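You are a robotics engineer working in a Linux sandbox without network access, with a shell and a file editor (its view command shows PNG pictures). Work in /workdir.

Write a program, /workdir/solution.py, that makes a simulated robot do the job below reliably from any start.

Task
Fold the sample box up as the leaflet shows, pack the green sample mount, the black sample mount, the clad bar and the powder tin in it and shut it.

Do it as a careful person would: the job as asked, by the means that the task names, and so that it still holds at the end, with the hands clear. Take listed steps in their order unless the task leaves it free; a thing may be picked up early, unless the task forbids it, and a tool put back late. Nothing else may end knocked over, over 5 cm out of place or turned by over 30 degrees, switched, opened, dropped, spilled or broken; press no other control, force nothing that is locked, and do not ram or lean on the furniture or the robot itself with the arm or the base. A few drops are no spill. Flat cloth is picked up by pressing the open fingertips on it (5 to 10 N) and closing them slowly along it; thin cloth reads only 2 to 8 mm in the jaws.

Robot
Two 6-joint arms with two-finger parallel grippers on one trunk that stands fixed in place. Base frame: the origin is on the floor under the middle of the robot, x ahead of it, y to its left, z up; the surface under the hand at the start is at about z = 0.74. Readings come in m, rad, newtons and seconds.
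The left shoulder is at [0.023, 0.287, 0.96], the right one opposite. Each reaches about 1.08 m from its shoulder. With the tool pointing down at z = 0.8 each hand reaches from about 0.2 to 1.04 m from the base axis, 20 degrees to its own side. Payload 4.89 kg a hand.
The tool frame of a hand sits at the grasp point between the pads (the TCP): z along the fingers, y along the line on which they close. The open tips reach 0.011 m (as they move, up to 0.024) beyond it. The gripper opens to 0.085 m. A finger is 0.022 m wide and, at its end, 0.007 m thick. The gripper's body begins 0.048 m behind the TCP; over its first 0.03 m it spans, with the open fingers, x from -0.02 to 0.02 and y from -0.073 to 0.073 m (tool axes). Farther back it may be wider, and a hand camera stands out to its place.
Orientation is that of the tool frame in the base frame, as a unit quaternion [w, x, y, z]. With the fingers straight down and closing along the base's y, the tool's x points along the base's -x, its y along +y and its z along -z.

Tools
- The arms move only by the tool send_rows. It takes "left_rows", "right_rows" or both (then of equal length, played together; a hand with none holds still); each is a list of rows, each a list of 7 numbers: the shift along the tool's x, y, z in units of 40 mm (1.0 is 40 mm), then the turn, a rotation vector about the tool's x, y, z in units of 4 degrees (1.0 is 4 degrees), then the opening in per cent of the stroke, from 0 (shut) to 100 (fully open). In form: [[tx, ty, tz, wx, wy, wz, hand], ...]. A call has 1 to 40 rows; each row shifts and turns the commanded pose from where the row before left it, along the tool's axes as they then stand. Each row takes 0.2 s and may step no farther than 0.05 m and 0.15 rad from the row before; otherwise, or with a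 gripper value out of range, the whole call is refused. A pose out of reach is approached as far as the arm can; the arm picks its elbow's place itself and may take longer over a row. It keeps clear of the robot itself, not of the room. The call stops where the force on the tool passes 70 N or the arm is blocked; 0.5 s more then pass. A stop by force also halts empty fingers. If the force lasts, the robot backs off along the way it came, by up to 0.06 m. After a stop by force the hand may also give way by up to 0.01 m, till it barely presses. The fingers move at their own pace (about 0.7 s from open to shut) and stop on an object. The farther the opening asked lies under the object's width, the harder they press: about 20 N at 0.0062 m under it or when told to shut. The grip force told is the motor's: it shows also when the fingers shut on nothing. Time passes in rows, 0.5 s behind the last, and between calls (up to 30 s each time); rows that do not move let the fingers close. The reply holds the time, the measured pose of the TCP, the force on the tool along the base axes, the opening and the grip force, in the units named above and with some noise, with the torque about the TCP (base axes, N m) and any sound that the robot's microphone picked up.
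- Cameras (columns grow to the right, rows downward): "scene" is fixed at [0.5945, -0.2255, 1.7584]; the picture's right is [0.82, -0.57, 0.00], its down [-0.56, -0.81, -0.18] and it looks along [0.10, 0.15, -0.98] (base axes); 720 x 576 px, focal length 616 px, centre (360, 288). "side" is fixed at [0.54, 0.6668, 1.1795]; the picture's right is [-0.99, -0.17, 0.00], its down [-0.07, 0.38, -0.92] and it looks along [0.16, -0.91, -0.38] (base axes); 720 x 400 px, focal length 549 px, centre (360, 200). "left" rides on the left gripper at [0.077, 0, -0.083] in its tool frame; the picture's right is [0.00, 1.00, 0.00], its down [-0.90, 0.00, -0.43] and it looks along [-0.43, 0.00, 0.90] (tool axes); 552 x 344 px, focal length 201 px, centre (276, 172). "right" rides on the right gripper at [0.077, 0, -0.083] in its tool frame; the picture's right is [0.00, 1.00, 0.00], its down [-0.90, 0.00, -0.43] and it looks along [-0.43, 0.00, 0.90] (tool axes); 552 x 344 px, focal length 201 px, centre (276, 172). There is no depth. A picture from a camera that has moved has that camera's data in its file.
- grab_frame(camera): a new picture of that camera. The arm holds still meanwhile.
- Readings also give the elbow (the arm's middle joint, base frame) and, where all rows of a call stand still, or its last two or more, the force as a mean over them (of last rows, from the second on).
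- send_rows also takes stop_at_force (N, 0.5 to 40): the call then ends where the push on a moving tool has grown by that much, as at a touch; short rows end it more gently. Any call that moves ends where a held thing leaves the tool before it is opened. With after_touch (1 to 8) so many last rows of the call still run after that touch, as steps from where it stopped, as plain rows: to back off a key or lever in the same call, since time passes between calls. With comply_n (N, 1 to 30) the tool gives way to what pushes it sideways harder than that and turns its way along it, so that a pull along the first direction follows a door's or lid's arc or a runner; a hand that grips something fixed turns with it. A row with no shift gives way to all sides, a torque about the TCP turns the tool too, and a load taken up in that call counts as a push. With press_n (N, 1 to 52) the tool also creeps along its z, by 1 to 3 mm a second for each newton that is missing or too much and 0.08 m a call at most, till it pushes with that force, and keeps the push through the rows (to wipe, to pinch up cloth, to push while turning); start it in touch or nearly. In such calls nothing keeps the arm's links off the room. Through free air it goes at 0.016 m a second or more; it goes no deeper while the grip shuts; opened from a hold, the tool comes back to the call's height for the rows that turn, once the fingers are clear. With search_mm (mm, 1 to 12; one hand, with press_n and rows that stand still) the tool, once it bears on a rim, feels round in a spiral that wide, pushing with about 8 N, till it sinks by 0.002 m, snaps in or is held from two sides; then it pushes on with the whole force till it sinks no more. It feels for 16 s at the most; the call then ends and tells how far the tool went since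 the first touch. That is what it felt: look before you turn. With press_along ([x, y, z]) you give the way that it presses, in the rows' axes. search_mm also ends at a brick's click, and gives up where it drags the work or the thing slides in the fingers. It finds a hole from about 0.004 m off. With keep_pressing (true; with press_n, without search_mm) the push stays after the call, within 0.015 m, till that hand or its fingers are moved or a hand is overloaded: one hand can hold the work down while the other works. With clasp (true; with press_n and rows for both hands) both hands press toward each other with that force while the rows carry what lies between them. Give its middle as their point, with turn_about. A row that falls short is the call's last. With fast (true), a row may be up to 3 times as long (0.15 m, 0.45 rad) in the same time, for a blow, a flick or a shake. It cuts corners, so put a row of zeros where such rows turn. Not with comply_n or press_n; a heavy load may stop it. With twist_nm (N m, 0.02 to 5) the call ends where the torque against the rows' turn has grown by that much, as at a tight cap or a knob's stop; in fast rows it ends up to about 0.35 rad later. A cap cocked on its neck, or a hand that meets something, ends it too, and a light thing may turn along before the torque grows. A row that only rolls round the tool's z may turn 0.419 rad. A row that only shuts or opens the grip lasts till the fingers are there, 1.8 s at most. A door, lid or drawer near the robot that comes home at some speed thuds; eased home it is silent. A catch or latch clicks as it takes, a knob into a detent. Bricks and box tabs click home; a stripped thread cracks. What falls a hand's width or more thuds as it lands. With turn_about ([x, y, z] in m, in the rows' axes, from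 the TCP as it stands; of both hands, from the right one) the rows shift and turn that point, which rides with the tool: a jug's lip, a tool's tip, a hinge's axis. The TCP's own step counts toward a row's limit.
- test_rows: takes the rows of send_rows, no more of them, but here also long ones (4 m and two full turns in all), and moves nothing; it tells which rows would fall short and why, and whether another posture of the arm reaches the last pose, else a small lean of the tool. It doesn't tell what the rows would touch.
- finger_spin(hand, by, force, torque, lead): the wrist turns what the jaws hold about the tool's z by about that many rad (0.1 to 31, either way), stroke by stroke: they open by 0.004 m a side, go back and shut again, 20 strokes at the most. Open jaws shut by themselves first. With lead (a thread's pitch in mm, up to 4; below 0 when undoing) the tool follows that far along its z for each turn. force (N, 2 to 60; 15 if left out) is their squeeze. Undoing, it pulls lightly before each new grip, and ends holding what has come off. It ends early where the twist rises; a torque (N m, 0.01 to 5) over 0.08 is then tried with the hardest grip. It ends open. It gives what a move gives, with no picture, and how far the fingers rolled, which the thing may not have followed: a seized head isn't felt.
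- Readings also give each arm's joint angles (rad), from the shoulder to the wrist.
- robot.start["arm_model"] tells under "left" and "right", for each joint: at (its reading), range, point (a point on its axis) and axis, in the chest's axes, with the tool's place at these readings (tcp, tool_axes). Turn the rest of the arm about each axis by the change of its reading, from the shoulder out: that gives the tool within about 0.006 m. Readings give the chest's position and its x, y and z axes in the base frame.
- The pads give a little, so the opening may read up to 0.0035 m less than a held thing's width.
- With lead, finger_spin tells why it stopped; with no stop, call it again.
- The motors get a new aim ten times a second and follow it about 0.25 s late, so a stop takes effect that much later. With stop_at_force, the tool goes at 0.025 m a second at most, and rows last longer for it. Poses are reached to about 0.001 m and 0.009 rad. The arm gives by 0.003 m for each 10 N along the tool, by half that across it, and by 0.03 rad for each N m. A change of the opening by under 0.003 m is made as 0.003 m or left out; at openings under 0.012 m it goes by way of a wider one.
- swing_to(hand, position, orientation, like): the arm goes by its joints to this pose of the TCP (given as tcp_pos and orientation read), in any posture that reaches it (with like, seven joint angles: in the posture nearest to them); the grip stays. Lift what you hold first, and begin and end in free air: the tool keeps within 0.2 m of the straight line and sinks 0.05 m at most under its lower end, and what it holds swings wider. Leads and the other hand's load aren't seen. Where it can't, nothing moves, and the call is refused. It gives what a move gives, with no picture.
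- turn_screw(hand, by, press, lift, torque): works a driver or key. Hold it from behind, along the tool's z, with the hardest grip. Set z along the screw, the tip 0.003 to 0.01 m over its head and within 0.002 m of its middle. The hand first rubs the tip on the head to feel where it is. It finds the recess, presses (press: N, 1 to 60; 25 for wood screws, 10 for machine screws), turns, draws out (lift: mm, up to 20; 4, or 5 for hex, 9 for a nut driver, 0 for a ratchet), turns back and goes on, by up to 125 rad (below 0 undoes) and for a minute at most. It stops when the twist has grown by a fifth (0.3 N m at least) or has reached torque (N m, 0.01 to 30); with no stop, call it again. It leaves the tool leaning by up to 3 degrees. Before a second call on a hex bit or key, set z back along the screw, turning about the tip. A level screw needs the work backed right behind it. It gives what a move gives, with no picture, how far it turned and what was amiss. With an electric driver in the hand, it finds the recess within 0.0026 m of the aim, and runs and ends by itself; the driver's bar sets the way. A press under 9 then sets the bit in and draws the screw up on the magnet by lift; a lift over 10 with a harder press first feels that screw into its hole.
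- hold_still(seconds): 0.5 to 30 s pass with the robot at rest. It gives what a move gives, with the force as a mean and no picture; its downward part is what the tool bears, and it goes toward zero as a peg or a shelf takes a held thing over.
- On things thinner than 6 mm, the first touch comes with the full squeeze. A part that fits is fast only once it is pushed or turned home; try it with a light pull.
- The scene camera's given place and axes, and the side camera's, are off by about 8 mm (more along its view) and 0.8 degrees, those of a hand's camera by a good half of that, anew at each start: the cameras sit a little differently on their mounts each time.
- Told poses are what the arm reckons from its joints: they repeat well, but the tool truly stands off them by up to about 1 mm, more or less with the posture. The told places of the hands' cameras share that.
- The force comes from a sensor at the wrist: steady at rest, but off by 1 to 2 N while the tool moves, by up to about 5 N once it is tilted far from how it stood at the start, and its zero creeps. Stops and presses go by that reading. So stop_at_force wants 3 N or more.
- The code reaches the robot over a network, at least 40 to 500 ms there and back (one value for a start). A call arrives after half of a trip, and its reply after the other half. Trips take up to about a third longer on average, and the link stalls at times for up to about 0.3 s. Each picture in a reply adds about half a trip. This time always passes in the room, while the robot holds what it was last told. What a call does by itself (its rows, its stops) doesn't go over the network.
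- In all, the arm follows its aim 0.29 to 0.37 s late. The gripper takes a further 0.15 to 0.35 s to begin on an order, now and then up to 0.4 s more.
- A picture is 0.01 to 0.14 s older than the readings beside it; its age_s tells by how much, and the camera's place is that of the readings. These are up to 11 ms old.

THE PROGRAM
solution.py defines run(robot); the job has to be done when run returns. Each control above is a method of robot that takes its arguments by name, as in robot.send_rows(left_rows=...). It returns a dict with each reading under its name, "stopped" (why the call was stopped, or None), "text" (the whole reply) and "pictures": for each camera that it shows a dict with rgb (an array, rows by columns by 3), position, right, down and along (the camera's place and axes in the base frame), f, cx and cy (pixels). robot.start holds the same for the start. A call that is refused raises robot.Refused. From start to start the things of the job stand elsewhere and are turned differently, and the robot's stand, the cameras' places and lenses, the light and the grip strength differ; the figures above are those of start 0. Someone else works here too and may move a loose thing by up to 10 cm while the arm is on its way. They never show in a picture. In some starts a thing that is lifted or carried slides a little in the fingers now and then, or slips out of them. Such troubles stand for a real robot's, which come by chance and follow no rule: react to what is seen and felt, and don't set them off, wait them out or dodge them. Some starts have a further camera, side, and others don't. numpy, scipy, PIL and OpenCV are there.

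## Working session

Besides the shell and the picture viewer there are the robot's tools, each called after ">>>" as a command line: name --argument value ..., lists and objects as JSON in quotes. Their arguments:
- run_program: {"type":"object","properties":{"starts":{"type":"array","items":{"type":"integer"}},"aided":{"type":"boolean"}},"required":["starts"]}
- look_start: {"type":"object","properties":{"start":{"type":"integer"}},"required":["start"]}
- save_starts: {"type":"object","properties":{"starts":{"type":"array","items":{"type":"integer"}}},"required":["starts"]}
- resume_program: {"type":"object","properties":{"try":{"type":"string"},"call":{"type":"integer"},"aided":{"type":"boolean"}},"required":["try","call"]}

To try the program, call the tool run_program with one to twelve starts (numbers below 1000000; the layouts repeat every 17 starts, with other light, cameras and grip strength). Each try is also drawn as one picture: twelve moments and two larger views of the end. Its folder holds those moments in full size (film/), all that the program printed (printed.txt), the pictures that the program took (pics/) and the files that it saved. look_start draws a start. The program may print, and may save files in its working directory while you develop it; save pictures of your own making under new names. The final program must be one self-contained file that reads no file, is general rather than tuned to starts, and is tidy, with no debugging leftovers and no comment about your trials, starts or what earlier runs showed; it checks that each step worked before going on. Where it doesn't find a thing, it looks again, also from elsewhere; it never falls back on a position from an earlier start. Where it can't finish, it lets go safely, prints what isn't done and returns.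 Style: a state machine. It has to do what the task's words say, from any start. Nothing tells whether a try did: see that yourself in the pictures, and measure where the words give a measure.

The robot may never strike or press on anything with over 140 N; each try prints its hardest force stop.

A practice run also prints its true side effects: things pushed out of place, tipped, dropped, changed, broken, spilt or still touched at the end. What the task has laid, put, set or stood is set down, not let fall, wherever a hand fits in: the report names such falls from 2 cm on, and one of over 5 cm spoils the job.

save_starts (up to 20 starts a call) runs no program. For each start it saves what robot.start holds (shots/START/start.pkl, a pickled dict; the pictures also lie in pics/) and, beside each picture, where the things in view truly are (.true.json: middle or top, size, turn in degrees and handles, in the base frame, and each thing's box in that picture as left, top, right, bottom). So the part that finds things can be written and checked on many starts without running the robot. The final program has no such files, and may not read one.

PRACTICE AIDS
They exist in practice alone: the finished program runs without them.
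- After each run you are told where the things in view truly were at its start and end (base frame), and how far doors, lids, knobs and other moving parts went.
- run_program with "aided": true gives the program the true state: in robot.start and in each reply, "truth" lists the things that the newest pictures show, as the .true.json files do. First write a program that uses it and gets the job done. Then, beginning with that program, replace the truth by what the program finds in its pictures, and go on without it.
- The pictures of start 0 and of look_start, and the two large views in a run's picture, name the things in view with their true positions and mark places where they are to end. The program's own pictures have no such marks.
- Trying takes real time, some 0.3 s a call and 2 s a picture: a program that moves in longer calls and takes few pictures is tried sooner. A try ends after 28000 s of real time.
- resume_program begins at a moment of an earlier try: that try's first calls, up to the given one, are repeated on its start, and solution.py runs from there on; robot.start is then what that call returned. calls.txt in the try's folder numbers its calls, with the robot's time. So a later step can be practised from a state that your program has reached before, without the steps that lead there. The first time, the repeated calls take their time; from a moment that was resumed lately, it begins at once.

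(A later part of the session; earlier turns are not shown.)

View /workdir/runs/040_start4/film.png

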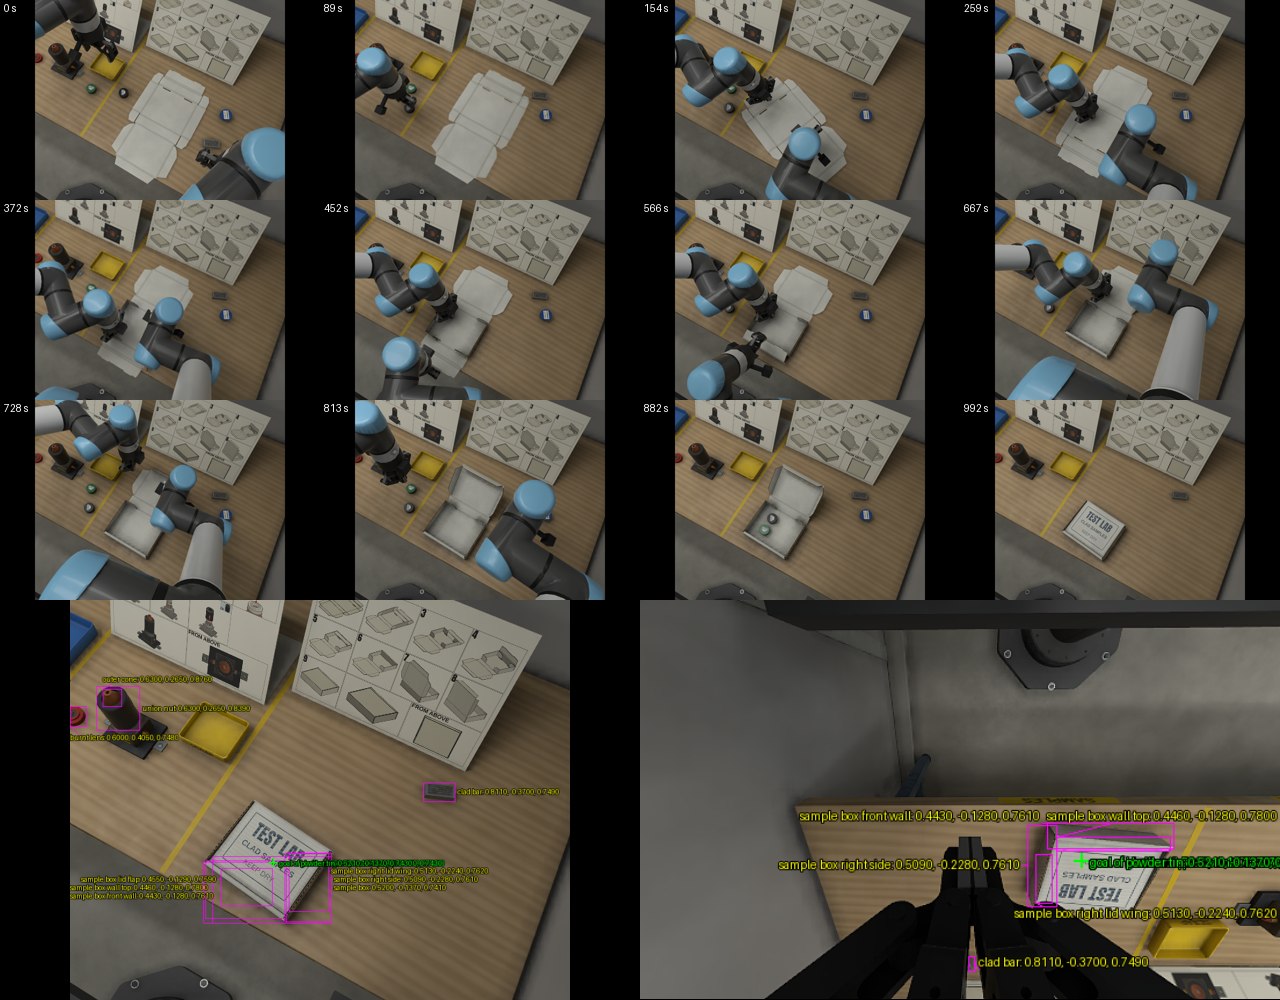

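```bash
cd /workdir && grep -E '^#(4[6-9]|6[0-4]|7[4-8]|8[89]|9[0-2]|10[2-6]|14[4-8]) ' runs/040_start4/log.txt | cut -c1-170; echo; sed -n '/^#263 /,/^#346 /p' runs/040_start4/log.txt | cut -c1-200 | sed 's/|l F/L/'
```

```text
#46 99s  |l [32. -105.3  10.7] e[-0.7 -0.4 -0.3] F[0 0 0] o0.0 |r [26.6 105.1 12.4] e[-0.6 0.1 1.4] F[0 0 1] o0.0 
#47 100s s |l [32.3 -104.9  4.2] e[-0.4 0.1 5.2] F[0 0 2] o0.0 stopped in row 4 (left hand): the force on the tool changed by as much 
#48 102s s |r [26.9 105.1  4.8] e[-0.3 0.2 5.8] F[0 0 2] o0.0 stopped in row 4 (right hand): the force on the tool changed by as muc 
#49 106s  |l [113.5 -140.2  3.7] e[-1.7 1.  5. ] F[-5 1 9] o0.0 |r [106.8 68.7  4.1] e[-2.7 0.  5. ] F[-4 2 12] o0.0 
#60 118s  |l [-8.8 -96.7 10.7] e[0.3 0.7 -0.3] F[-1 0 0] o0.0 |r [68.1 97. 11.5] e[-0.9 -0.5 0.5] F[0 0 1] o0.0 
#61 119s s |l [-9. -96.7  4.3] e[0.1 0.7 5.3] F[0 0 1] o0.0 stopped in row 4 (left hand): the force on the tool changed by as much 
#62 121s s |r [67.7 97.1 4.7] e[-1.3 -0.5 5.7] F[0 -1 2] o0.0 stopped in row 4 (right hand): the force on the tool changed by as muc 
#63 125s  |l [88.4 -100.4  3.8] e[-1.4 -0.7 4.9] F[-4 -2 8] o0.0 |r [2.7 89.8 4.2] e[1. 0.7 5.2] F[5 2 11] o0.0 
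#64 126s  |l [-9. -96.8 11.5] e[0. -0.2 0.7] F[-1 0 -1] o0.0 |r [68.2 96.8 12.1] e[0.8 -0.4 1.1] F[0 0 0] o0.0 
#74 136s  |l [-59.2 -55.2 11.7] e[0.1 0.1 0.7] F[0 1 0] o0.0 |r [119.7 55.  11.7] e[0.4 -0.1 0.7] F[0 -1 1] o0.0 
#75 138s s |l [-59.2 -55.2  4.5] e[0.1 0.1 5.5] F[0 0 2] o0.0 stopped in row 4 (left hand): the force on the tool changed by as much 
#76 140s s |r [119.7 55.1  4.9] e[0.4 -0.1 5.9] F[0 0 2] o0.0 stopped in row 4 (right hand): the force on the tool changed by as muc 
#77 144s  |l [26.4 -107.1  3.9] e[-1.9 0.5 4.9] F[-4 0 7] o0.0 |r [57.8 100.2  4. ] e[1.1 -0.3 4.8] F[5 -2 12] o0.0 
#78 146s  |l [-59.3 -55.  11.2] e[-0.2 0.1 0.3] F[-1 0 0] o0.0 |r [119.6 55.  11.8] e[-0.2 -0.2 0.6] F[0 0 0] o0.0 
#88 156s  |l [-75.  -5.8 12.4] e[-0.1 -0.1 1.4] F[0 1 0] o0.0 |r [135.2  4.8 11.8] e[0.3 -0.7 0.8] F[0 0 1] o0.0 
#89 158s s |l [-75.2 -6.  4.2] e[-0.4 -0.3 5.2] F[0 1 2] o0.0 stopped in row 4 (left hand): the force on the tool changed by as much 
#90 159s s |r [135.1  5.4  4.9] e[0.3 -0.2 5.9] F[-1 0 2] o0.0 stopped in row 4 (right hand): the force on the tool changed by as muc 
#91 163s  |l [-33.6 -86.8  4.3] e[-0.5 1.5 5.7] F[-3 3 7] o0.0 |r [123.9 52.3  4. ] e[1.1 -1.1 4.9] F[4 -6 14] o0.0 
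#92 165s  |l [-75.2 -6.3 11.7] e[-0.2 -0.2 1.2] F[0 0 0] o0.0 |r [135.4  5.  11.9] e[0.1 -0.3 0.8] F[0 0 0] o0.0 
#102 175s  |l [-68.1 35.9 11.7] e[0.5 0. 0.7] F[0 1 0] o0.0 |r [128.5 -36.1 11.6] e[-0.1 -0.2 0.6] F[0 0 1] o0.0 
#103 176s s |l [-68.1 35.7  4.6] e[0.6 -0.2 5.6] F[0 1 2] o0.0 stopped in row 4 (left hand): the force on the tool changed by as much 
#104 178s s |r [128.6 -36.1  4.7] e[-0. -0.2 5.7] F[0 0 2] o0.0 stopped in row 4 (right hand): the force on the tool changed by as muc 
#105 182s  |l [-53.8 -77.5  3.9] e[-1.1 1.8 4.8] F[-2 5 8] o0.0 |r [129.7 23.4  4. ] e[0.9 -1.3 5.2] F[3 -6 15] o0.0 
#106 184s  |l [-68.3 35.8 11.4] e[-0.4 0.1 0.4] F[0 1 0] o0.0 |r [128.7 -36.2 11.4] e[0.1 -0.2 0.6] F[0 0 0] o0.0 
#144 232s  |l [29.8 105.3 11.1] e[0.5 0.3 0.1] F[0 0 0] o0.0 |r [30.2 -105.  10.7] e[-0.3 -0. -0.3] F[0 0 1] o0.0 
#145 234s s |l [29.6 105.5  4.3] e[0.3 0.5 5.3] F[0 0 2] o0.0 stopped in row 4 (left hand): the force on the tool changed by as much 
#146 235s s |r [30.5 -104.9  4.8] e[-0.1 0.1 5.8] F[0 0 1] o0.0 stopped in row 4 (right hand): the force on the tool changed by as muc 
#147 240s  |l [-0.5 100.7  3.7] e[2.1 0.2 5.3] F[4 2 8] o0.0 |r [35.2 -106.4  4.1] e[-1.7 -0.3 4.8] F[-6 -1 13] o0.0 
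#148 241s  |l [29.5 105.2 11.2] e[-0.1 -0.2 0.8] F[0 1 0] o0.0 |r [29.7 -104.7  11.3] e[-0.8 0.2 -0. ] F[0 0 0] o0.0 

#263 490s  L[ 0  2 47] |r [-98.4  0.3 96.1] e[-0.8 0.3 0. ] F[-1 1 1] o63.7 
   look#266 match 0.70 doubt 0.09 moved [-0.2  0. ] -0.1 miss [-0.9  0.8] -0.0
      cheat match 0.73 doubt 0.08 miss [-0.6  0.6] 0.0
#267 492s  L[ 0  2 47] |r [-83.9  0.  43.8] e[0.6 0. -0.2] F[-1 1 1] o63.7 
#268 494s  L[ 1  2 46] |r [-67.4 -0.3 43.7] e[0.2 -0.3 -0.3] F[-2 1 0] o63.7 fw:57
#269 496s  L[ 1  2 46] |r [-52.8 -0.1 44.5] e[-0.3 -0.1 0.5] F[-4 1 2] o61.9 fw:83 lfe:89
#270 498s  L[ 1  2 46] |r [-59.5 -0.6 41.5] e[0.1 -0.6 0.4] F[-3 1 2] o47.9 
#271 500s  L[ 1  2 46] |r [-59.1 -0.6 35.1] e[0.5 -0.5 0. ] F[-2 1 1] o42.0 fw:85 wt:70 iw:27
#272 501s  L[ 1  2 46] |r [-61.2 -0.5 28. ] e[-0.1 -0.5 0.4] F[-1 2 2] o36.7 stopped in row 3 (right hand): the held thing left the tool; the comma wt:86 iw:33
#273 502s  L[ 1  2 46] |r [-61.1 -0.5 28.4] e[-0.1 -0.4 0.8] F[-1 -2 0] o36.7 
#274 504s  L[ 1  2 46] |r [-63.2  0.6 22.6] e[0.2 0.6 2.5] F[-1 0 4] o31.1 fw:88 wt:93 iw:37
#275 505s  L[ 1  2 46] |r [-65.4  0.9 17.8] e[1. 0.9 1.7] F[2 0 4] o26.2 wt:97 iw:45
#276 507s  L[ 1  2 46] |r [-68.3  0.6 16.6] e[0.5 0.6 2.5] F[0 -1 4] o19.9 iw:58
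#277 509s  L[ 0  2 47] |r [-68.8  0.8 16.1] e[3.9 0.8 2.3] F[11 0 4] o19.2 iw:61
#278 510s  L[ 0  2 47] |r [-68.9  0.8 16.2] e[3.8 0.8 0.9] F[9 2 -1] o18.9 
#279 511s  L[-1  2 47] |r [-69.1  0.8 16.2] e[3.6 0.8 -0.6] F[10 2 -4] o18.9 
#280 512s  L[-1  2 47] |r [-69.2  0.8 16.2] e[3.5 0.8 -2.1] F[11 3 -9] o18.9 wt:95
#281 513s  L[-2  2 47] |r [-69.6  1.2 16.4] e[3.1 1.1 -3.4] F[11  3 -12] o18.9 iw:63
#282 514s  L[-2  2 47] |r [-70.4  1.1 17. ] e[2.4 0.9 -4.3] F[9  3 -13] o18.5 
#283 515s  L[-3  1 48] |r [-70.9  0.9 18.8] e[1.9 0.7 -4. ] F[8  3 -13] o17.8 wt:93 iw:65
#284 516s  L[-3  1 47] |r [-71.2  0.3 20.4] e[1.7 0.2 -3.9] F[8  3 -12] o17.1 
#285 517s  L[-3  1 47] |r [-71.6  0.2 22.1] e[1.4 0.1 -3.7] F[6  2 -12] o16.4 
#286 518s  L[-3  2 47] |r [-72.  0.  24.2] e[0.9 -0. -3. ] F[5  1 -10] o15.7 
#287 520s  L[-3  1 47] |r [-72.4  0.1 25.6] e[0.5 0.1 -3.1] F[3  1 -10] o15.0 
#288 521s  L[-3  1 48] |r [-72.4  0.1 26. ] e[0.5 0.1 -4.2] F[5  1 -14] o15.0 
#289 522s  L[-3  1 48] |r [-72.  0.1 27. ] e[0.9 0.1 -4.7] F[6  2 -15] o14.7 
#290 523s  L[-3  1 49] |r [-72.  0.2 28. ] e[1.  0.2 -5.2] F[6  2 -15] o14.7 
#291 524s  L[-3  1 50] |r [-72.  0.2 29.2] e[1.  0.2 -5.5] F[7  2 -16] o14.7 bw:2
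!! lock_front: the inner wall does not come round
#292 527s  |l [30.3 44.8 35.8] e[-3.3 3. -4.8] F[0 1 0] o0.0 iw:67
#293 529s  |r [-72.5 -0.  35.8] e[0.1 0.3 0.3] F[-1 0 2] o28.3 bw:0 fw:78 wt:77 iw:45
#294 532s  |r [-73.5  0.7 59.5] e[-0.9 1.1 -0.2] F[0 0 0] o28.3 fw:52 rfe:88 lfe:86 wt:57 iw:38
#295 537s  |l [-217.6 539.  236.7] e[1. 2.8 0.9] F[0 0 0] o0.0 |r [-212.8 -222.9 236.3] e[-1.  1.2 0.5] F[0 1 0] o0.0 
#296 538s  |l [-217.8 536.4 235.7] e[0.4 0.3 -0.1] F[0 1 0] o0.0 
#298 542s  |l [23.2 200. 108.6] e[-0.4 0.1 0.7] F[-1 1 0] o0.0 |r [35.2 -199.8 108.5] e[-1.2 0.1 0.6] F[-1 0 0] o0.0 
   look#301 match 0.81 doubt 0.18 moved [-0.7 -0.5] 0.1 miss [-1.1  0.3] 0.3 ls 88/89 rs 87/89 fw 54/52 wt 65/57 iw 27/38
      cheat match 0.73 doubt 0.14 miss [-0.2  0.6] 0.2
   items#301 scene green [587. 112.   0.] miss 2.2 powde [ 740.5 -423.5    0. ] miss 0.7 black [512.5  70.5   0. ] miss 1.6 clad  [ 811.5 -370.   111. ] miss 0.5
== after #301 next ('lock_front',) box [ 530.8 -143.4   -1.8] cpu 44 true lf:1 lbe:90 ls:89 rbe:91 rs:89 fw:52 rfe:88 lfe:86 wt:57 iw:38
#302 553s  |l [23. 200.4 101.1] e[-0.9 0.5 0.5] F[0 1 0] o0.0 |r [35. -199.7 101.7] e[-1.2 0.2 1.1] F[0 0 0] o0.0 
#303 555s  |l [34.3 44.8 60.7] e[-0.8 -0.1 0.7] F[0 0 0] o0.0 
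   look#306 match 0.70 doubt 0.07 moved [-0.   0.8] -0.2 miss [-0.2  1.4] 0.1
      cheat match 0.70 doubt 0.07 miss [-0.2  1.3] 0.1
#307 558s  |l [34.9 45.2 9.4] e[-0.2 0.2 0.4] F[0 0 0] o0.0 
#308 560s pkp |l [35.1 45.3 3.6] e[-0.1 0.2 -5.4] F[-12  7 47] o0.0 
#309 562s pkp |l [35.1 45.2 3.7] e[1.9 0.9 18.8] F[2 -3 48] o0.0 
#310 565s  L[ 2 -2 48] |r [-98.4  0.6 97.6] e[-0.8 0.7 1.5] F[-1 1 1] o63.7 
   look#313 match 0.67 doubt 0.09 moved [ 0.4 -0.6] 0.1 miss [-0.7  0.8] 0.2
      cheat match 0.71 doubt 0.09 miss [-0.9  0.5] 0.2
#314 568s  L[ 1 -2 48] |r [-84.4  0.8 44. ] e[0.1 0.7 0. ] F[-1 1 1] o63.7 
#315 571s  L[ 1 -2 48] |r [-67.4  0.4 44.1] e[0.1 0.5 0. ] F[-2 1 1] o64.0 fw:57
#316 573s  L[ 2 -2 48] |r [-53.  0.1 44.3] e[-0.5 0.1 0.3] F[-4 1 3] o61.9 fw:83 lfe:89
#317 574s  L[ 1 -2 48] |r [-59.2  0.3 41.3] e[0.5 0.3 0.2] F[-3 2 0] o47.6 rfe:90
#318 576s  L[ 1 -2 48] |r [-59.  0.4 34.7] e[0.5 0.4 -0.4] F[-3 2 0] o42.3 fw:86 wt:60
#319 578s  L[ 1 -2 48] |r [-61.  -0.2 27.2] e[0. -0.2 -0.4] F[-1 1 1] o36.4 wt:76 iw:45
#320 579s  L[ 1 -2 48] |r [-62.3  0.8 21.4] e[1.1 0.7 1.3] F[-2 -1 0] o31.1 stopped in row 2 (right hand): the held thing left the tool; the comma fw:89 wt:83 iw:49
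#321 580s  L[ 1 -2 48] |r [-63.3  0.2 20.7] e[0.2 0.1 0.6] F[0 2 2] o31.1 wt:85
#322 582s  L[ 1 -2 48] |r [-66.5 -0.6 16.8] e[0. -0.6 0.8] F[2 1 3] o25.5 fw:87 wt:88 iw:59
#323 584s  L[ 1 -2 48] |r [-68.5 -0.7 14.9] e[0.4 -0.6 0.9] F[1 1 4] o19.6 wt:93 iw:65
#324 586s  L[ 0 -2 48] |r [-69.3 -0.5 15.1] e[3.4 -0.5 1.3] F[9 1 3] o17.8 wt:89 iw:72
#325 587s  L[ 0 -1 48] |r [-69.5 -0.4 15.1] e[3. -0.4 -0.2] F[10 1 0] o17.8 
#326 588s  L[ 0 -2 49] |r [-69.7 -0.4 15.2] e[2.9 -0.3 -1.6] F[8 3 -5] o17.8 iw:74
#327 589s  L[-1 -1 49] |r [-70.6 -0.5 15.3] e[2.1 -0.5 -3. ] F[9 3 -7] o16.8 wt:83 iw:80
#328 590s  L[-1 -1 49] |r [-71.6 -0.4 16. ] e[1.2 -0.4 -3.7] F[9  3 -11] o15.0 wt:78 iw:90
#329 592s  L[ 0 -2 48] |r [-73.6 -0.4 16.8] e[-0.6 -0.4 -4.4] F[2 2 -8] o9.1 fw:90 wt:71 iw:109
#330 594s  L[ 0 -1 48] |r [-73.7 -0.7 17.2] e[-0.6 -0.7 -4.7] F[0 0 0] o29.7 wt:78 iw:100
#331 596s  L[-1 -1 49] |r [-73.2 -0.2 13.2] e[-0.2 -0.2 0.3] F[-1 0 0] o29.7 
#332 598s  L[ 0 -2 48] |r [-73.7 -0.5 12.2] e[-0.6 -0.5 -0.5] F[-3 0 1] o9.5 wt:80
#333 599s  L[ 0 -2 48] |r [-73.6 -0.5 12.1] e[-0.5 -0.5 0.9] F[-4 0 5] o9.5 
#334 600s  L[ 0 -2 48] |r [-73.6 -0.5 12.1] e[-0.5 -0.5 2.4] F[-5 0 8] o9.5 
#335 601s  L[ 1 -2 47] |r [-73.5 -0.5 12.1] e[-0.4 -0.5 3.9] F[-6 0 15] o9.5 
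#336 602s  L[ 0 -1 48] |r [-73.5 -0.5 12.1] e[-0.4 -0.5 5.4] F[-5 -3 14] o9.5 heard: click, click 
#337 605s  L[ 0 -1 49] |r [-73.1 -0.7 12.7] e[-0. -0.7 5.3] F[0 0 0] o29.7 
#338 606s  L[ 0 -1 48] |r [-73.3 -0.1 69.3] e[-0.3 -0.1 -0.6] F[0 0 0] o29.7 
#339 608s  L[-1 -1 49] |r [-72.3 -0.3 47.2] e[-0.4 -0.3 -0.8] F[0 0 1] o0.0 
#340 610s pkp L[ 1 -1 48] |r [-70.5  0.3 41.2] e[1.4 0.3 -6.8] F[-2 -1 24] o0.0 wt:91 iw:88
#341 612s  L[ 0  0 48] |r [-73.9 -1.6 69.9] e[-1.9 -1.5 -0.1] F[0 0 0] o0.0 
#342 614s  L[ 0 -1 49] |r [-42.1 -21.1 90. ] e[-2.1 -1. -0. ] F[0 0 0] o0.0 
   look#345 match 0.74 doubt 0.11 moved [-1.1  0.8] -0.2 miss [-1.   0.2] 0.0 fw 90/89
      cheat match 0.71 doubt 0.09 miss [-0.6  0.4] -0.0
== after #345 next ('crease', 'right wing') box [ 530.4 -142.6   -2. ] cpu 46 true lf:1 lbe:90 ls:89 rbe:91 rs:89 fw:89 rfe:90 lfe:90 wt:91 iw:88
#346 620s  |l [20. 202.7 86.4] e[-2.3 2.6 -3.6] F[-1 0 1] o0.0 |r [37.2 -199.4  88.9] e[0.3 0.3 -1.1] F[-1 0 0] o0.0 
```

```bash
cd /workdir && grep -v '^#' runs/040_start13/log.txt | cut -c1-210 | grep -v cheat; grep -B7 -A1 "^!! crease" runs/040_start8/log.txt | cut -c1-200; grep -v '^#' runs/040_start8/log.txt | cut -c1-210 | grep -v cheat | tail -42 | grep -v look
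```

```text
== after #0 next ('survey',) box None cpu 1 true 
   items#13 scene green [618.  33.   0.] miss 1.0 powde [ 742.  -411.5    0. ] miss 1.1 clad  [ 579.5 -365.   102. ] miss 2.1 black [834.5  38.5   0. ] miss 0.7
   table [ 499. -588.   87.] miss [-1.5 -0.3] -0.2 {'left': [0.4, 3.9, -3.0, -0.2, -0.3, -0.2], 'right': [2.1, -1.4, 0.7, 0.2, 0.3, -0.0], 'scene': [-1.0, -2.9, 1.6, -0.3, 0.1, 0.2]}
== after #13 next ('park', 'green sample mount') box [ 711.5 -140.3    2.8] cpu 5 true 
   look#15 match 0.99 doubt 0.16 moved [0. 0.] 0.0 miss [-1.4 -0.3] -0.2
   items#15 scene green [618.  33.   0.] miss 1.0 powde [ 740.5 -410.     0. ] miss 1.1 clad  [ 579.5 -364.5  102. ] miss 1.6 black [834.5  38.5   0. ] miss 0.7
   carry green sample mount ('left', 40, 180, 0) [616.  53.   0.]
   items#17 left powde [ 740.5 -410.     0. ] miss 1.1 clad  [ 579.5 -364.5  102. ] miss 1.6 black [834.5  38.5   0. ] miss 0.7 green [618.   32.5   0. ] miss 0.5
   items#26 left powde [ 740.5 -410.     0. ] miss 1.1 clad  [ 579.5 -364.5  102. ] miss 1.6 black [834.5  38.5   0. ] miss 0.7 green [616.5  53.    0. ] miss 0.5
== after #26 next ('park', 'black sample mount') box [ 711.6 -140.3    2.8] cpu 8 true 
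   look#28 match 0.99 doubt 0.16 moved [ 0. -0.] -0.0 miss [-1.4 -0.3] -0.2
   items#28 scene green [616.   53.5   0. ] miss 0.5 powde [ 740.5 -412.5    0. ] miss 1.6 clad  [ 579.5 -365.   102. ] miss 2.1 black [834.5  38.5   0. ] miss 0.7
   carry black sample mount ('left', 40, 225, 0) [712.  61.   0.]
   items#30 left green [616.   53.5   0. ] miss 0.5 powde [ 740.5 -412.5    0. ] miss 1.6 clad  [ 579.5 -365.   102. ] miss 2.1
== after #30 next ('find_items',) box [ 711.6 -140.3    2.8] cpu 10 true 
   items#32 scene green [616.5  53.5   0. ] miss 0.7 powde [ 740.5 -410.     0. ] miss 1.1 clad  [ 579.5 -364.5  102. ] miss 1.6 black [834.5  38.5   0. ] miss 0.7
== after #33 next ('park', 'black sample mount') box [ 711.6 -140.3    2.8] cpu 12 true 
   look#35 match 0.99 doubt 0.16 moved [-0.  0.] -0.0 miss [-1.4 -0.3] -0.2
   items#35 scene green [616.5  53.5   0. ] miss 0.7 powde [ 742.  -411.5    0. ] miss 1.1 clad  [ 579.5 -365.   102. ] miss 2.1 black [834.5  38.5   0. ] miss 0.7
   carry black sample mount ('left', 40, 225, 0) [712.  61.   0.]
   items#37 left green [616.5  53.5   0. ] miss 0.7 powde [ 742.  -411.5    0. ] miss 1.1 clad  [ 579.5 -365.   102. ] miss 2.1
== after #37 next ('find_items',) box [ 711.6 -140.3    2.8] cpu 14 true 
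   items#39 scene green [616.5  53.5   0. ] miss 0.7 powde [ 740.5 -410.     0. ] miss 1.1 clad  [ 579.5 -364.5  102. ] miss 1.6 black [834.5  38.5   0. ] miss 0.7
== after #40 next ('park', 'black sample mount') box [ 711.6 -140.3    2.8] cpu 16 true 
   look#42 match 0.99 doubt 0.16 moved [-0. -0.] 0.0 miss [-1.4 -0.3] -0.2
   items#42 scene green [616.5  53.5   0. ] miss 0.7 powde [ 740.5 -410.     0. ] miss 1.1 clad  [ 579.5 -365.   102. ] miss 2.1 black [834.5  38.5   0. ] miss 0.7
   carry black sample mount ('left', 40, 225, 0) [712.  61.   0.]
   items#44 left green [616.5  53.5   0. ] miss 0.7 powde [ 740.5 -410.     0. ] miss 1.1 clad  [ 579.5 -365.   102. ] miss 2.1
== after #44 next ('find_items',) box [ 711.6 -140.3    2.8] cpu 19 true 
   items#46 scene green [616.   53.5   0. ] miss 0.5 powde [ 740.5 -410.     0. ] miss 1.1 clad  [ 579.5 -364.5  102. ] miss 1.6 black [834.5  38.5   0. ] miss 0.7
== after #47 next ('park', 'black sample mount') box [ 711.6 -140.3    2.8] cpu 20 true 
   look#49 match 0.99 doubt 0.16 moved [0. 0.] 0.0 miss [-1.4 -0.3] -0.2
   items#49 scene green [616.   53.5   0. ] miss 0.5 powde [ 740.5 -410.     0. ] miss 1.1 clad  [ 579.5 -365.   102. ] miss 2.1 black [834.5  38.5   0. ] miss 0.7
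   carry black sample mount ('left', 40, 225, 0) [712.  61.   0.]
   items#51 left green [616.   53.5   0. ] miss 0.5 powde [ 740.5 -410.     0. ] miss 1.1 clad  [ 579.5 -365.   102. ] miss 2.1
== after #51 next ('find_items',) box [ 711.6 -140.3    2.8] cpu 23 true 
!! Gave up at 'find_items'. Not done: folding the box, packing the green sample mount, packing the black sample mount, packing the clad bar, packing the powder tin, shutting the box.
   look#68 match 0.73 doubt 0.09 moved [0.2 0.3] 0.0 miss [-0.4  0.4] -0.1
      cheat match 0.85 doubt 0.08 miss [-0.5  0.4] -0.0
#69 135s  |l [-0.4 148.5  5.5] e[-0.3 0.4 -0.5] F[0 0 0] o0.0 |r F[ 1  0 47] 
#70 137s s |l [-0.6 148.8 -0. ] e[-0.4 0.7 4. ] F[0 0 0] o0.0 |r F[ 1  1 46] stopped in row 4 (left hand): the force on the tool changed by as much 
#71 138s  |l [-0.4 147.3  4.1] e[-0.5 -0.7 0.1] F[0 0 0] o0.0 |r F[ 1  0 47] 
#72 139s  |l [0.4 148.5  0.3] e[0.4 0.5 0.1] F[0 0 0] o0.0 |r F[ 1  0 47] 
#73 141s s |l [1. 146.9 -0.1] e[0.9 10.9 -0.3] F[0 -1 1] o0.0 |r F[ 1  0 46] stopped in row 3 (left hand): the force on the tool changed by as much 
!! crease left side: the card's edge is not where it was seen
#74 144s  |l [1. 146.9 60.5] e[-0.1 -0.2 1. ] F[0 0 -1] o0.0 |r F[ 1  0 46] 
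--
   look#259 match 0.75 doubt 0.09 moved [-0.3 -0.1] 0.2 miss [-0.5 -0.6] 0.6
      cheat match 0.75 doubt 0.09 miss [-0.5 -0.6] 0.6
#260 546s  |l [194.1 135.6  6.3] e[-0.8 0.3 0.3] F[0 0 0] o0.0 |r F[ 0  1 48] 
#261 548s s |l [195. 135.3 -0.1] e[0. 0. 3.9] F[1 -1 2] o0.0 |r F[ 1  1 47] stopped in row 4 (left hand): the force on the tool changed by as much 
#262 549s  |l [195. 135.4  4.7] e[0. 0.1 0.8] F[0 0 -1] o0.0 |r F[ 0  1 48] 
#263 550s  |l [194.9 135.2 -0.1] e[-0.1 -0.1 -0.2] F[0 -1 1] o0.0 |r F[ 1  1 47] 
#264 552s s |l [195.1 133.5 -0. ] e[0.1 10.2 -0.1] F[1 -1 1] o0.0 |r F[ 0  1 48] stopped in row 3 (left hand): the force on the tool changed by as much 
!! crease left wing: the card's edge is not where it was seen
#265 555s  |l [194.5 133.  60.2] e[-0.4 -0.7 0.4] F[0 0 -1] o0.0 |r F[ 0  1 47] 
   items#391 right powde [ 740.  -370.5    0. ] miss 0.5 green [ 479.  -113.5    0. ] miss 0.5 black [ 529. -421.    0.] miss 313.0 clad  [ 535.  -403.5   70. ] miss 0.5
== after #391 next ('pack', 'black sample mount') box [ 507.6 -144.2    5.4] cpu 62 true rfe:90 iw:87 wt:92 fw:89 rs:90 lfe:90 bw:45 rbe:91 ls:89 lbe:91 lw:67 rw:65 lf:96
   items#393 scene powde [ 740.5 -370.5    0. ] miss 0.7 green [ 479.5 -113.     0. ] miss 0.5 clad  [ 536.5 -404.5   70. ] miss 2.1 black [ 533. -108.    0.] miss 0.0
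== after #393 next ('pack', 'clad bar') box [ 507.6 -143.9    5.4] cpu 64 true rfe:90 iw:87 wt:92 fw:89 rs:90 lfe:90 bw:45 rbe:91 ls:89 lbe:91 lw:67 rw:65 lf:96
   items#395 scene powde [ 740.5 -370.5    0. ] miss 0.7 green [ 479.5 -112.5    0. ] miss 0.7 clad  [ 537.  -404.5   70. ] miss 2.5 black [ 532.5 -108.     0. ] miss 0.5
   carry clad bar ('right', 28, 180, 0) [ 542.7 -175.    95.4]
   items#397 right powde [ 740.5 -370.5    0. ] miss 0.7 green [ 479.5 -112.5    0. ] miss 0.7 black [ 532.5 -108.     0. ] miss 0.5 clad  [ 534.5 -404.    69. ] miss 1.1
   items#406 right powde [ 740.5 -370.5    0. ] miss 0.7 green [ 479.5 -112.5    0. ] miss 0.7 black [ 532.5 -108.     0. ] miss 0.5 clad  [ 539.2 -142.   103. ] miss 32.3
== after #406 next ('pack', 'powder tin') box [ 507.6 -144.1    5.4] cpu 66 true rfe:90 iw:87 wt:92 fw:89 rs:90 lfe:90 bw:45 rbe:91 ls:89 lbe:91 lw:67 rw:65 lf:96
   items#408 scene green [ 479.  -113.5    0. ] miss 0.5 powde [ 740.5 -370.5    0. ] miss 0.7 black [ 532.5 -108.     0. ] miss 0.5 clad  [654.5 292.   89. ] miss 479.2
   carry powder tin ('right', 47, 180, 0) [ 488.2 -178.6    5.4]
   items#410 right green [ 479.  -113.5    0. ] miss 0.5 black [ 532.5 -108.     0. ] miss 0.5 clad  [654.5 292.   89. ] miss 479.2 powde [ 739.5 -370.     0. ] miss 0.5
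   items#419 right green [ 479.  -113.5    0. ] miss 0.5 black [ 532.5 -108.     0. ] miss 0.5 clad  [654.5 292.   89. ] miss 479.2 powde [ 489.7 -179.1    0. ] miss 2.0
== after #419 next ('pack', 'clad bar') box [ 507.6 -144.1    5.4] cpu 70 true rfe:90 iw:87 wt:92 fw:89 rs:90 lfe:90 bw:45 rbe:91 ls:89 lbe:91 lw:67 rw:65 lf:96
   items#421 scene green [ 479.  -112.5    0. ] miss 0.5 powde [ 487.5 -180.     0. ] miss 0.5 black [ 532.5 -108.     0. ] miss 0.5 clad  [654.5 292.   89. ] miss 479.2
   items#423 scene green [ 479.  -112.5    0. ] miss 0.5 powde [ 487.5 -180.     0. ] miss 0.5 black [ 532.5 -108.     0. ] miss 0.5 clad  [654.5 292.   89. ] miss 479.2
!! pack clad bar: no way to take hold of the clad bar
   items#431 scene green [ 479.  -112.5    0. ] miss 0.5 powde [ 487.5 -180.     0. ] miss 0.5 black [ 532.5 -108.     0. ] miss 0.5 clad  [654.5 292.   89. ] miss 479.2
== after #431 next ('pack', 'clad bar') box [ 507.  -144.5    5.5] cpu 83 true rfe:90 iw:87 wt:92 fw:89 rs:90 lfe:90 bw:45 rbe:91 ls:89 lbe:91 lw:67 rw:65 lf:96
   items#433 scene green [ 479.  -112.5    0. ] miss 0.5 powde [ 487.5 -180.     0. ] miss 0.5 black [ 532.5 -108.     0. ] miss 0.5 clad  [654.5 292.   89. ] miss 479.2
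   items#435 scene green [ 479.  -112.5    0. ] miss 0.5 powde [ 487.5 -180.     0. ] miss 0.5 black [ 532.5 -108.     0. ] miss 0.5 clad  [654.5 292.   89. ] miss 479.2
!! pack clad bar: no way to take hold of the clad bar
   items#443 scene green [ 479.  -112.5    0. ] miss 0.5 powde [ 487.5 -180.     0. ] miss 0.5 black [ 532.5 -108.     0. ] miss 0.5 clad  [654.5 292.   89. ] miss 479.2
== after #443 next ('pack', 'clad bar') box [ 506.9 -144.6    5.5] cpu 96 true rfe:90 iw:87 wt:92 fw:89 rs:90 lfe:90 bw:45 rbe:91 ls:89 lbe:91 lw:67 rw:65 lf:96
   items#445 scene green [ 479.  -112.5    0. ] miss 0.5 powde [ 487.5 -180.     0. ] miss 0.5 black [ 532.5 -108.     0. ] miss 0.5 clad  [654.5 292.   89. ] miss 479.2
   items#447 scene green [ 479.  -112.5    0. ] miss 0.5 powde [ 487.5 -180.     0. ] miss 0.5 black [ 532.5 -108.     0. ] miss 0.5 clad  [654.5 292.   89. ] miss 479.2
!! pack clad bar: no way to take hold of the clad bar
   items#455 scene green [ 479.  -112.5    0. ] miss 0.5 powde [ 487.5 -180.     0. ] miss 0.5 black [ 532.5 -108.     0. ] miss 0.5 clad  [654.5 292.   89. ] miss 479.2
== after #455 next ('pack', 'clad bar') box [ 507.  -144.6    5.6] cpu 110 true rfe:90 iw:87 wt:92 fw:89 rs:90 lfe:90 bw:45 rbe:91 ls:89 lbe:91 lw:67 rw:65 lf:96
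!! Gave up at 'pack clad bar'. Not done: packing the clad bar, shutting the box.
```

```bash
cd /workdir && for r in 040_start2 040_start8; do awk "/next \('roll_front'/{p=1} /next \('crease', 'right wing'/{p=0} p" runs/$r/log.txt | grep -v 'look#\|cheat' | sed 's/|l F/L/; s/stopped in row.*the comma/LOSS/; s/stopped in row.*as muc/TOUCH/' | cut -c1-150; echo; done
```

```text
== after #150 next ('roll_front',) box [ 652.1 -146.1   -0.4] cpu 22 true rfe:88 rs:89 rbe:90 ls:89 lbe:90 lfe:84
#151 300s  L[-1  1 48] |r [-176.8  0.3  70.7] e[0.2 0.1 0.7] F[0 0 0] o0.0 
#155 303s  L[-1  1 48] |r [-177.4  0.2  -6.2] e[-0.4 0.3 -0.2] F[0 0 0] o0.0 
#156 305s s L[-1  1 48] |r [-169.5  -0.3  -6.4] e[-4.4 -0.2 -0.4] F[-1 -1 0] o0.0 TOUCH 
#157 314s  L[ 0  0 48] |r [-81.3  0.6 68.2] e[-1.6 0.7 0.3] F[-2 0 2] o0.0 rfe:90 fw:91 wt:7 ls:87 iw:6 lfe:90
#158 319s  L[ 0  1 48] |r [-40.7  0.6 20.2] e[1.2 0.7 3.2] F[3 0 7] o0.0 rfe:93 rs:91 wt:98 ls:91 iw:44 lfe:93
#159 325s wait |l [35. 45.6 3.6] e[0.  2.7 18.6] F[0 1 48] o0.0 |r [-41.3  0.5 19.5] e[0.6 0.6 2.5] F[2 0 6] o0.0 rfe:90 lfe:90
#160 328s  L[ 0  0 48] |r [-110.5  0.2  89.3] e[-0.5 0.3 -0.7] F[0 0 0] o0.0 rfe:88 rs:89 fw:52 wt:57 ls:89 iw:24 lfe:86
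#161 330s  L[-1  0 48] |r [-110.8  0.5  99.3] e[-0.8 0.6 -0.7] F[0 0 0] o0.0 
== after #164 next ('lock_front',) box [ 653.4 -146.3   -0.2] cpu 24 true rfe:88 rs:89 rbe:90 fw:52 wt:57 ls:89 lbe:90 iw:24 lfe:86
#165 336s  L[ 0  0 48] |r [-97.5  0.1 95.8] e[-0.  0.1 -0.3] F[0 -1 0] o63.7 
#169 338s  L[ 0  0 48] |r [-84.3 -0.3 44.1] e[0.2 -0.4 0. ] F[0 -1 0] o63.7 
#170 340s  L[-1  0 48] |r [-67.5  0.2 43.8] e[0.  0.2 -0.3] F[-1 -1 0] o63.7 fw:57
#171 342s  L[ 0  0 48] |r [-53.1  0.4 44.5] e[-0.6 0.3 0.6] F[-3 -1 1] o61.4 fw:84 lfe:89
#172 344s  L[ 0  0 48] |r [-59.6  0.1 41.8] e[-0.1 0.  0.8] F[-1 -2 0] o46.7 
#173 346s  L[-1  0 48] |r [-59.4  0.  35.3] e[0. -0.1 0.4] F[-2 -2 1] o40.6 fw:86 wt:71 iw:26
#174 348s  L[-1  0 48] |r [-60.8  0.1 28.6] e[0.1 0. 1.1] F[0 -1 2] o35.2 fw:88 wt:87 iw:31
#175 350s  L[ 0  1 48] |r [-62.6  0.6 22. ] e[0.7 0.4 1.9] F[1 -1 4] o32.0 wt:94 iw:38
#176 351s  L[ 0  0 48] |r [-65.2  0.7 19.2] e[1.2 0.5 3.2] F[1 -1 7] o25.0 rfe:91 wt:98 iw:45 lfe:91
#177 353s  L[ 0  0 48] |r [-67.9  0.6 16.6] e[0.8 0.4 2.6] F[0 1 6] o19.5 iw:58
#178 355s  L[-1  0 48] |r [-68.8  0.6 16.7] e[3.8 0.4 2.9] F[11 0 3] o18.9 rfe:89 wt:94 iw:64 lfe:89
#179 356s  L[-1  0 48] |r [-68.8  0.6 16.7] e[3.7 0.4 1.4] F[9 1 1] o18.2 
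#180 357s  L[-2  0 48] |r [-69.  0.6 16.7] e[3.5 0.4 -0.1] F[11 1 -2] o18.2 iw:66
#181 358s  L[-2  1 49] |r [-69.2  0.7 16.7] e[3.3 0.5 -1.6] F[12 1 -6] o18.2 wt:92
#182 358s  L[-2  0 49] |r [-69.9  0.7 17.1] e[2.7 0.6 -2.7] F[8 1 -7] o17.3 wt:88 iw:74
#183 360s  L[-2  1 49] |r [-70.6  0.8 17.7] e[2.1 0.7 -3.5] F[7  3 -10] o16.0 wt:82 iw:83
#184 361s  L[-2  0 48] |r [-73.6  0.5 18.7] e[-0.6 0.4 -4. ] F[-1 2 -9] o9.3 fw:90 wt:71 iw:109
#185 364s  L[-2  0 48] |r [-73.3  0.8 19.2] e[-0.3 0.7 -4.3] F[0 0 0] o30.4 wt:78 iw:100
#186 365s  L[-2  0 48] |r [-72.6  0.4 13.1] e[0.3 0.3 0.1] F[0 0 0] o30.4 
#187 367s  L[-2  0 48] |r [-73.4 -0.4 13. ] e[-0.4 -0.4 0.3] F[-2 -1 1] o9.6 wt:80
#188 368s  L[-2  0 48] |r [-73.4 -0.4 12.9] e[-0.4 -0.4 1.7] F[-2 -2 3] o9.3 
#189 369s  L[-1  0 48] |r [-73.4 -0.4 12.9] e[-0.4 -0.4 3.2] F[-3 -2 8] o9.3 
#190 370s  L[-1  0 48] |r [-73.4 -0.4 12.9] e[-0.4 -0.4 4.7] F[-4 -3 10] o9.3 
#191 371s  L[ 0  0 47] |r [-73.3 -0.3 12.9] e[-0.3 -0.3 6.2] F[-6 -3 17] o9.3 
#192 372s  L[-1  0 48] |r [-73.3 -0.4 12.8] e[-0.3 -0.3 7.6] F[-7 -4 19] o9.3 heard: click, click 
#193 375s  L[-1  0 48] |r [-73.  -0.1 13.4] e[-0.1 -0.  7.4] F[0 0 0] o30.4 iw:98
#194 377s  L[-1  0 48] |r [-73.  -0.1 70. ] e[0. -0. -0.] F[1 0 0] o30.4 
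#195 379s  L[-2  0 48] |r [-72.1  0.2 48.2] e[-0.2 0.3 0.2] F[0 0 0] o0.0 
#196 381s pkp L[-1  0 47] |r [-70.4  0.3 41.6] e[1.3 0.4 -6.4] F[-1 -2 24] o0.0 wt:91 iw:88
#197 382s  L[-1  0 48] |r [-73.4 -1.  69. ] e[-1.3 -1. -1. ] F[0 0 0] o0.0 
#198 384s  L[-2  0 48] |r [-41.6 -21.4 88.8] e[-1.4 -1.4 -1.2] F[0 0 0] o0.0 
== after #201 next ('place', 'crease', 'right wing') box [ 652.4 -146.5   -0.4] cpu 26 true rfe:90 rs:90 rbe:90 fw:89 wt:91 ls:90 lbe:90 iw:88 lfe:90
#202 389s  |l [23.2 204.  82.6] e[-2.4 3.9 -7.4] F[-1 0 -1] o0.0 |r [29.6 -199.5  89.1] e[0.7 0.4 -0.9] F[0 0 0] o0.0 
#203 390s  |l [26.3 199.9 89.9] e[0.1 -0.1 -0.1] F[-1 0 -1] o0.0 
#204 393s  |l [20.2 0. 59.7] e[0.1 -0.1 -0.3] F[0 0 0] o0.0 
#207 395s  |l [20.4 -0.3 10.9] e[0.3 -0.3 -0.1] F[-1 -1 0] o0.0 
#208 396s s |l [20.3 -0.2 5.1] e[0.2 -0.2 6.1] F[0 0 0] o0.0 TOUCHh 
#209 400s  |l [-28.9 -2.4  5. ] e[1.7 0.6 5.1] F[2 1 8] o0.0 
#210 402s  |l [20.  0.5 11.7] e[-0.3 0.6 -0.2] F[-1 0 0] o0.0 
#211 405s  |l [46.9 199.8 90.3] e[-0.5 0.6 0.3] F[-1 -1 -1] o0.0 |r [13.1 -198.2  89.2] e[0.6 0.9 -0.8] F[0 0 0] o0.0 
== after #214 next ('place', 'crease', 'right wing') box [ 620.1 -149.1    0.4] cpu 27 true rfe:90 rs:90 rbe:89 fw:89 wt:91 ls:90 lbe:90 iw:88 lfe:90
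#215 407s  |l [30.5 200.6 89.6] e[-0.9 0.7 -0.4] F[-1 0 0] o0.0 |r [28.9 -199.3  89.2] e[0.3 0.6 -0.8] F[0 0 0] o0.0 
#216 409s  |l [20.  0.2 59.9] e[0.1 0.2 -0.1] F[-1 0 0] o0.0 
#219 411s  |l [19.8 -0.1 11.5] e[-0.1 -0.2 0.5] F[-1 0 0] o0.0 
#220 413s s |l [19.8 -0.2 5.2] e[-0.1 -0.3 6.2] F[0 -1 0] o0.0 TOUCHh 
#221 417s  |l [1.3 0.9 4.9] e[1.7 0.5 4.8] F[3 0 7] o0.0 
#222 418s  |l [19.4 0.3 12.5] e[-0.5 0.4 0.4] F[-1 0 -1] o0.0 
#223 421s  |l [46.4 200.1 89.7] e[-1.1 1. -0.3] F[0 0 -1] o0.0 |r [12.9 -198.2  89.6] e[0.4 1. -0.4] F[1 0 0] o0.0 

== after #150 next ('roll_front',) box [ 516.5 -149.7    8.2] cpu 25 true rfe:92 rs:90 lfe:96 rbe:91 ls:86 lbe:91
#151 331s  L[-2  3 49] |r [-177.3  0.2  70.5] e[-0.4 0.2 0.5] F[0 -1 1] o0.0 
#155 335s  L[-1  2 49] |r [-177.8  -0.2  -5.7] e[-0.8 -0.2 0.3] F[0 0 1] o0.0 
#156 337s s L[-1  2 49] |r [-170.1  0.1  -6. ] e[-5.1 0.1 -0. ] F[0 0 1] o0.0 TOUCH 
#157 346s  L[ 0  2 49] |r [-80.4 -0.9 67.7] e[-0.1 -0.9 -0.2] F[-2 0 2] o0.0 iw:6 wt:14 fw:89
#158 352s  L[ 0  1 49] |r [-40.3  0.1 18.7] e[2.2 0.1 1.7] F[2 -1 7] o0.0 iw:44 wt:99 fw:91 rs:92 lfe:94 ls:92
#159 357s wait |l [36.2 44.6 4.5] e[-0.  3. 18.8] F[0 1 49] o0.0 |r [-40.6  0.1 18.5] e[1.9 0.1 1.5] F[1 -1 7] o0.0 lfe:92
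#160 361s  L[ 0  2 49] |r [-110.1  0.  88.7] e[0.5 0. -1.3] F[0 0 1] o0.0 rfe:89 iw:24 wt:57 fw:52 rs:90 lfe:89 ls:89
#161 363s  L[ 0  1 49] |r [-110.1  -0.1  98.7] e[0.5 -0.1 -1.3] F[0 0 2] o0.0 
== after #164 next ('lock_front',) box [ 518.2 -150.     8.4] cpu 28 true rfe:89 iw:24 wt:57 fw:52 rs:90 lfe:89 rbe:91 ls:89 lbe:91
#165 370s  L[ 0  1 49] |r [-97.7 -0.6 96.5] e[-0.2 -0.5 0.5] F[0 0 1] o63.5 
#169 374s  L[ 0  1 48] |r [-83.9  0.5 43.7] e[0.7 0.5 -0.3] F[0 -1 0] o63.5 
#170 376s  L[ 0  1 49] |r [-67.9  0.3 43.2] e[-0.3 0.4 -0.9] F[-2 -2 1] o64.0 fw:56
#171 378s  L[ 1  1 48] |r [-53.1  0.7 43.9] e[-0.4 0.6 -0.1] F[-4 -1 3] o62.0 fw:84
#172 380s  L[ 0  1 48] |r [-59.5  0.5 41.2] e[0.1 0.4 0.1] F[-2 0 2] o47.5 
#173 381s  L[ 0  1 49] |r [-59.6  0.2 34.2] e[-0.2 0.2 -0.8] F[-1 -1 2] o40.8 iw:26 wt:71 fw:87
#174 383s  L[ 0  0 48] |r [-61.2  0.5 27.3] e[-0.2 0.5 -0.2] F[-1 0 2] o36.0 iw:31 wt:87 fw:89
#175 385s  L[ 0  1 48] |r [-63.3  0.7 20.2] e[0.2 0.6 0.2] F[0 0 5] o30.7 iw:37 wt:96
#176 387s  L[ 1  1 48] |r [-65.6  0.6 17.4] e[0.8 0.5 1.4] F[1 -1 6] o25.3 iw:46 wt:98
#177 389s  L[ 1  0 48] |r [-68.2  0.6 16. ] e[0.9 0.6 1.9] F[0 0 7] o20.0 iw:58
#178 391s  L[ 0  1 49] |r [-69.1  0.6 15.8] e[3.6 0.6 2. ] F[9 -1 6] o19.2 iw:62 wt:95
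#179 393s  L[ 0  1 49] |r [-69.3  0.7 15.8] e[3.4 0.6 0.5] F[10 -1 2] o18.7 
#180 394s  L[-1  1 49] |r [-69.4  0.8 15.9] e[3.2 0.7 -0.9] F[11 0 1] o18.7 iw:64
#181 395s  L[-1  1 49] |r [-69.5  0.8 15.9] e[3.1 0.8 -2.4] F[11 3 0] o18.7 wt:93
#182 396s  L[-2  1 49] |r [-69.8  0.6 15.9] e[2.8 0.6 -3.9] F[12 3 -5] o18.5 iw:67
#183 397s  L[-1  1 49] |r [-71.2  0.7 16.8] e[1.6 0.7 -4.4] F[7 2 -3] o16.0 iw:83 wt:82
#184 399s  L[-1  0 49] |r [-73.8  0.5 18.2] e[-0.7 0.4 -4.5] F[-2 1 -5] o9.2 iw:109 wt:71
#185 402s  L[-1  0 48] |r [-73.5  0.3 18.9] e[-0.4 0.3 -4.5] F[0 -1 2] o29.5 iw:101 wt:78
#186 403s  L[-1  0 49] |r [-73.  0.3 12.6] e[0.1 0.3 -0.3] F[-1 0 1] o29.5 
#187 406s  L[-1  0 49] |r [-73.9 -0.  12. ] e[-0.8 -0.1 -0.7] F[-2 -2 1] o9.5 wt:80
#188 407s  L[ 0  0 48] |r [-73.9 -0.  12. ] e[-0.8 -0.1 0.8] F[-3 0 2] o9.5 
#189 408s  L[ 0  0 48] |r [-73.9 -0.  12. ] e[-0.8 -0.1 2.3] F[-3 -4 8] o9.5 
#190 409s  L[ 0  0 48] |r [-73.8 -0.  12. ] e[-0.7 -0.1 3.8] F[-4 -4 11] o9.5 heard: click, click 
#191 412s  L[ 0  0 49] |r [-73.5 -0.1 12.7] e[-0.5 -0.1 3.7] F[-1 -1 1] o30.5 iw:99
#192 414s  L[ 0  0 49] |r [-72.7 -0.1 69.8] e[0.3 -0.1 -0.2] F[0 0 0] o30.5 
#193 416s  L[ 0  0 48] |r [-72.3  0.  47.9] e[-0.3 -0. -0.1] F[-1 0 1] o0.0 
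#194 418s pkp L[ 1  0 48] |r [-70.6  0.3 41.1] e[1.3 0.3 -6.9] F[-2 -2 26] o0.0 iw:87 wt:92 fw:91
#195 420s  L[ 0  0 48] |r [-74.3 -1.1 70.9] e[-2.2 -1.  0.9] F[-1 0 1] o0.0 fw:89
#196 422s  L[ 0  0 48] |r [-41.4 -21.5 90.9] e[-1.4 -1.4 0.9] F[0 0 0] o0.0 
```

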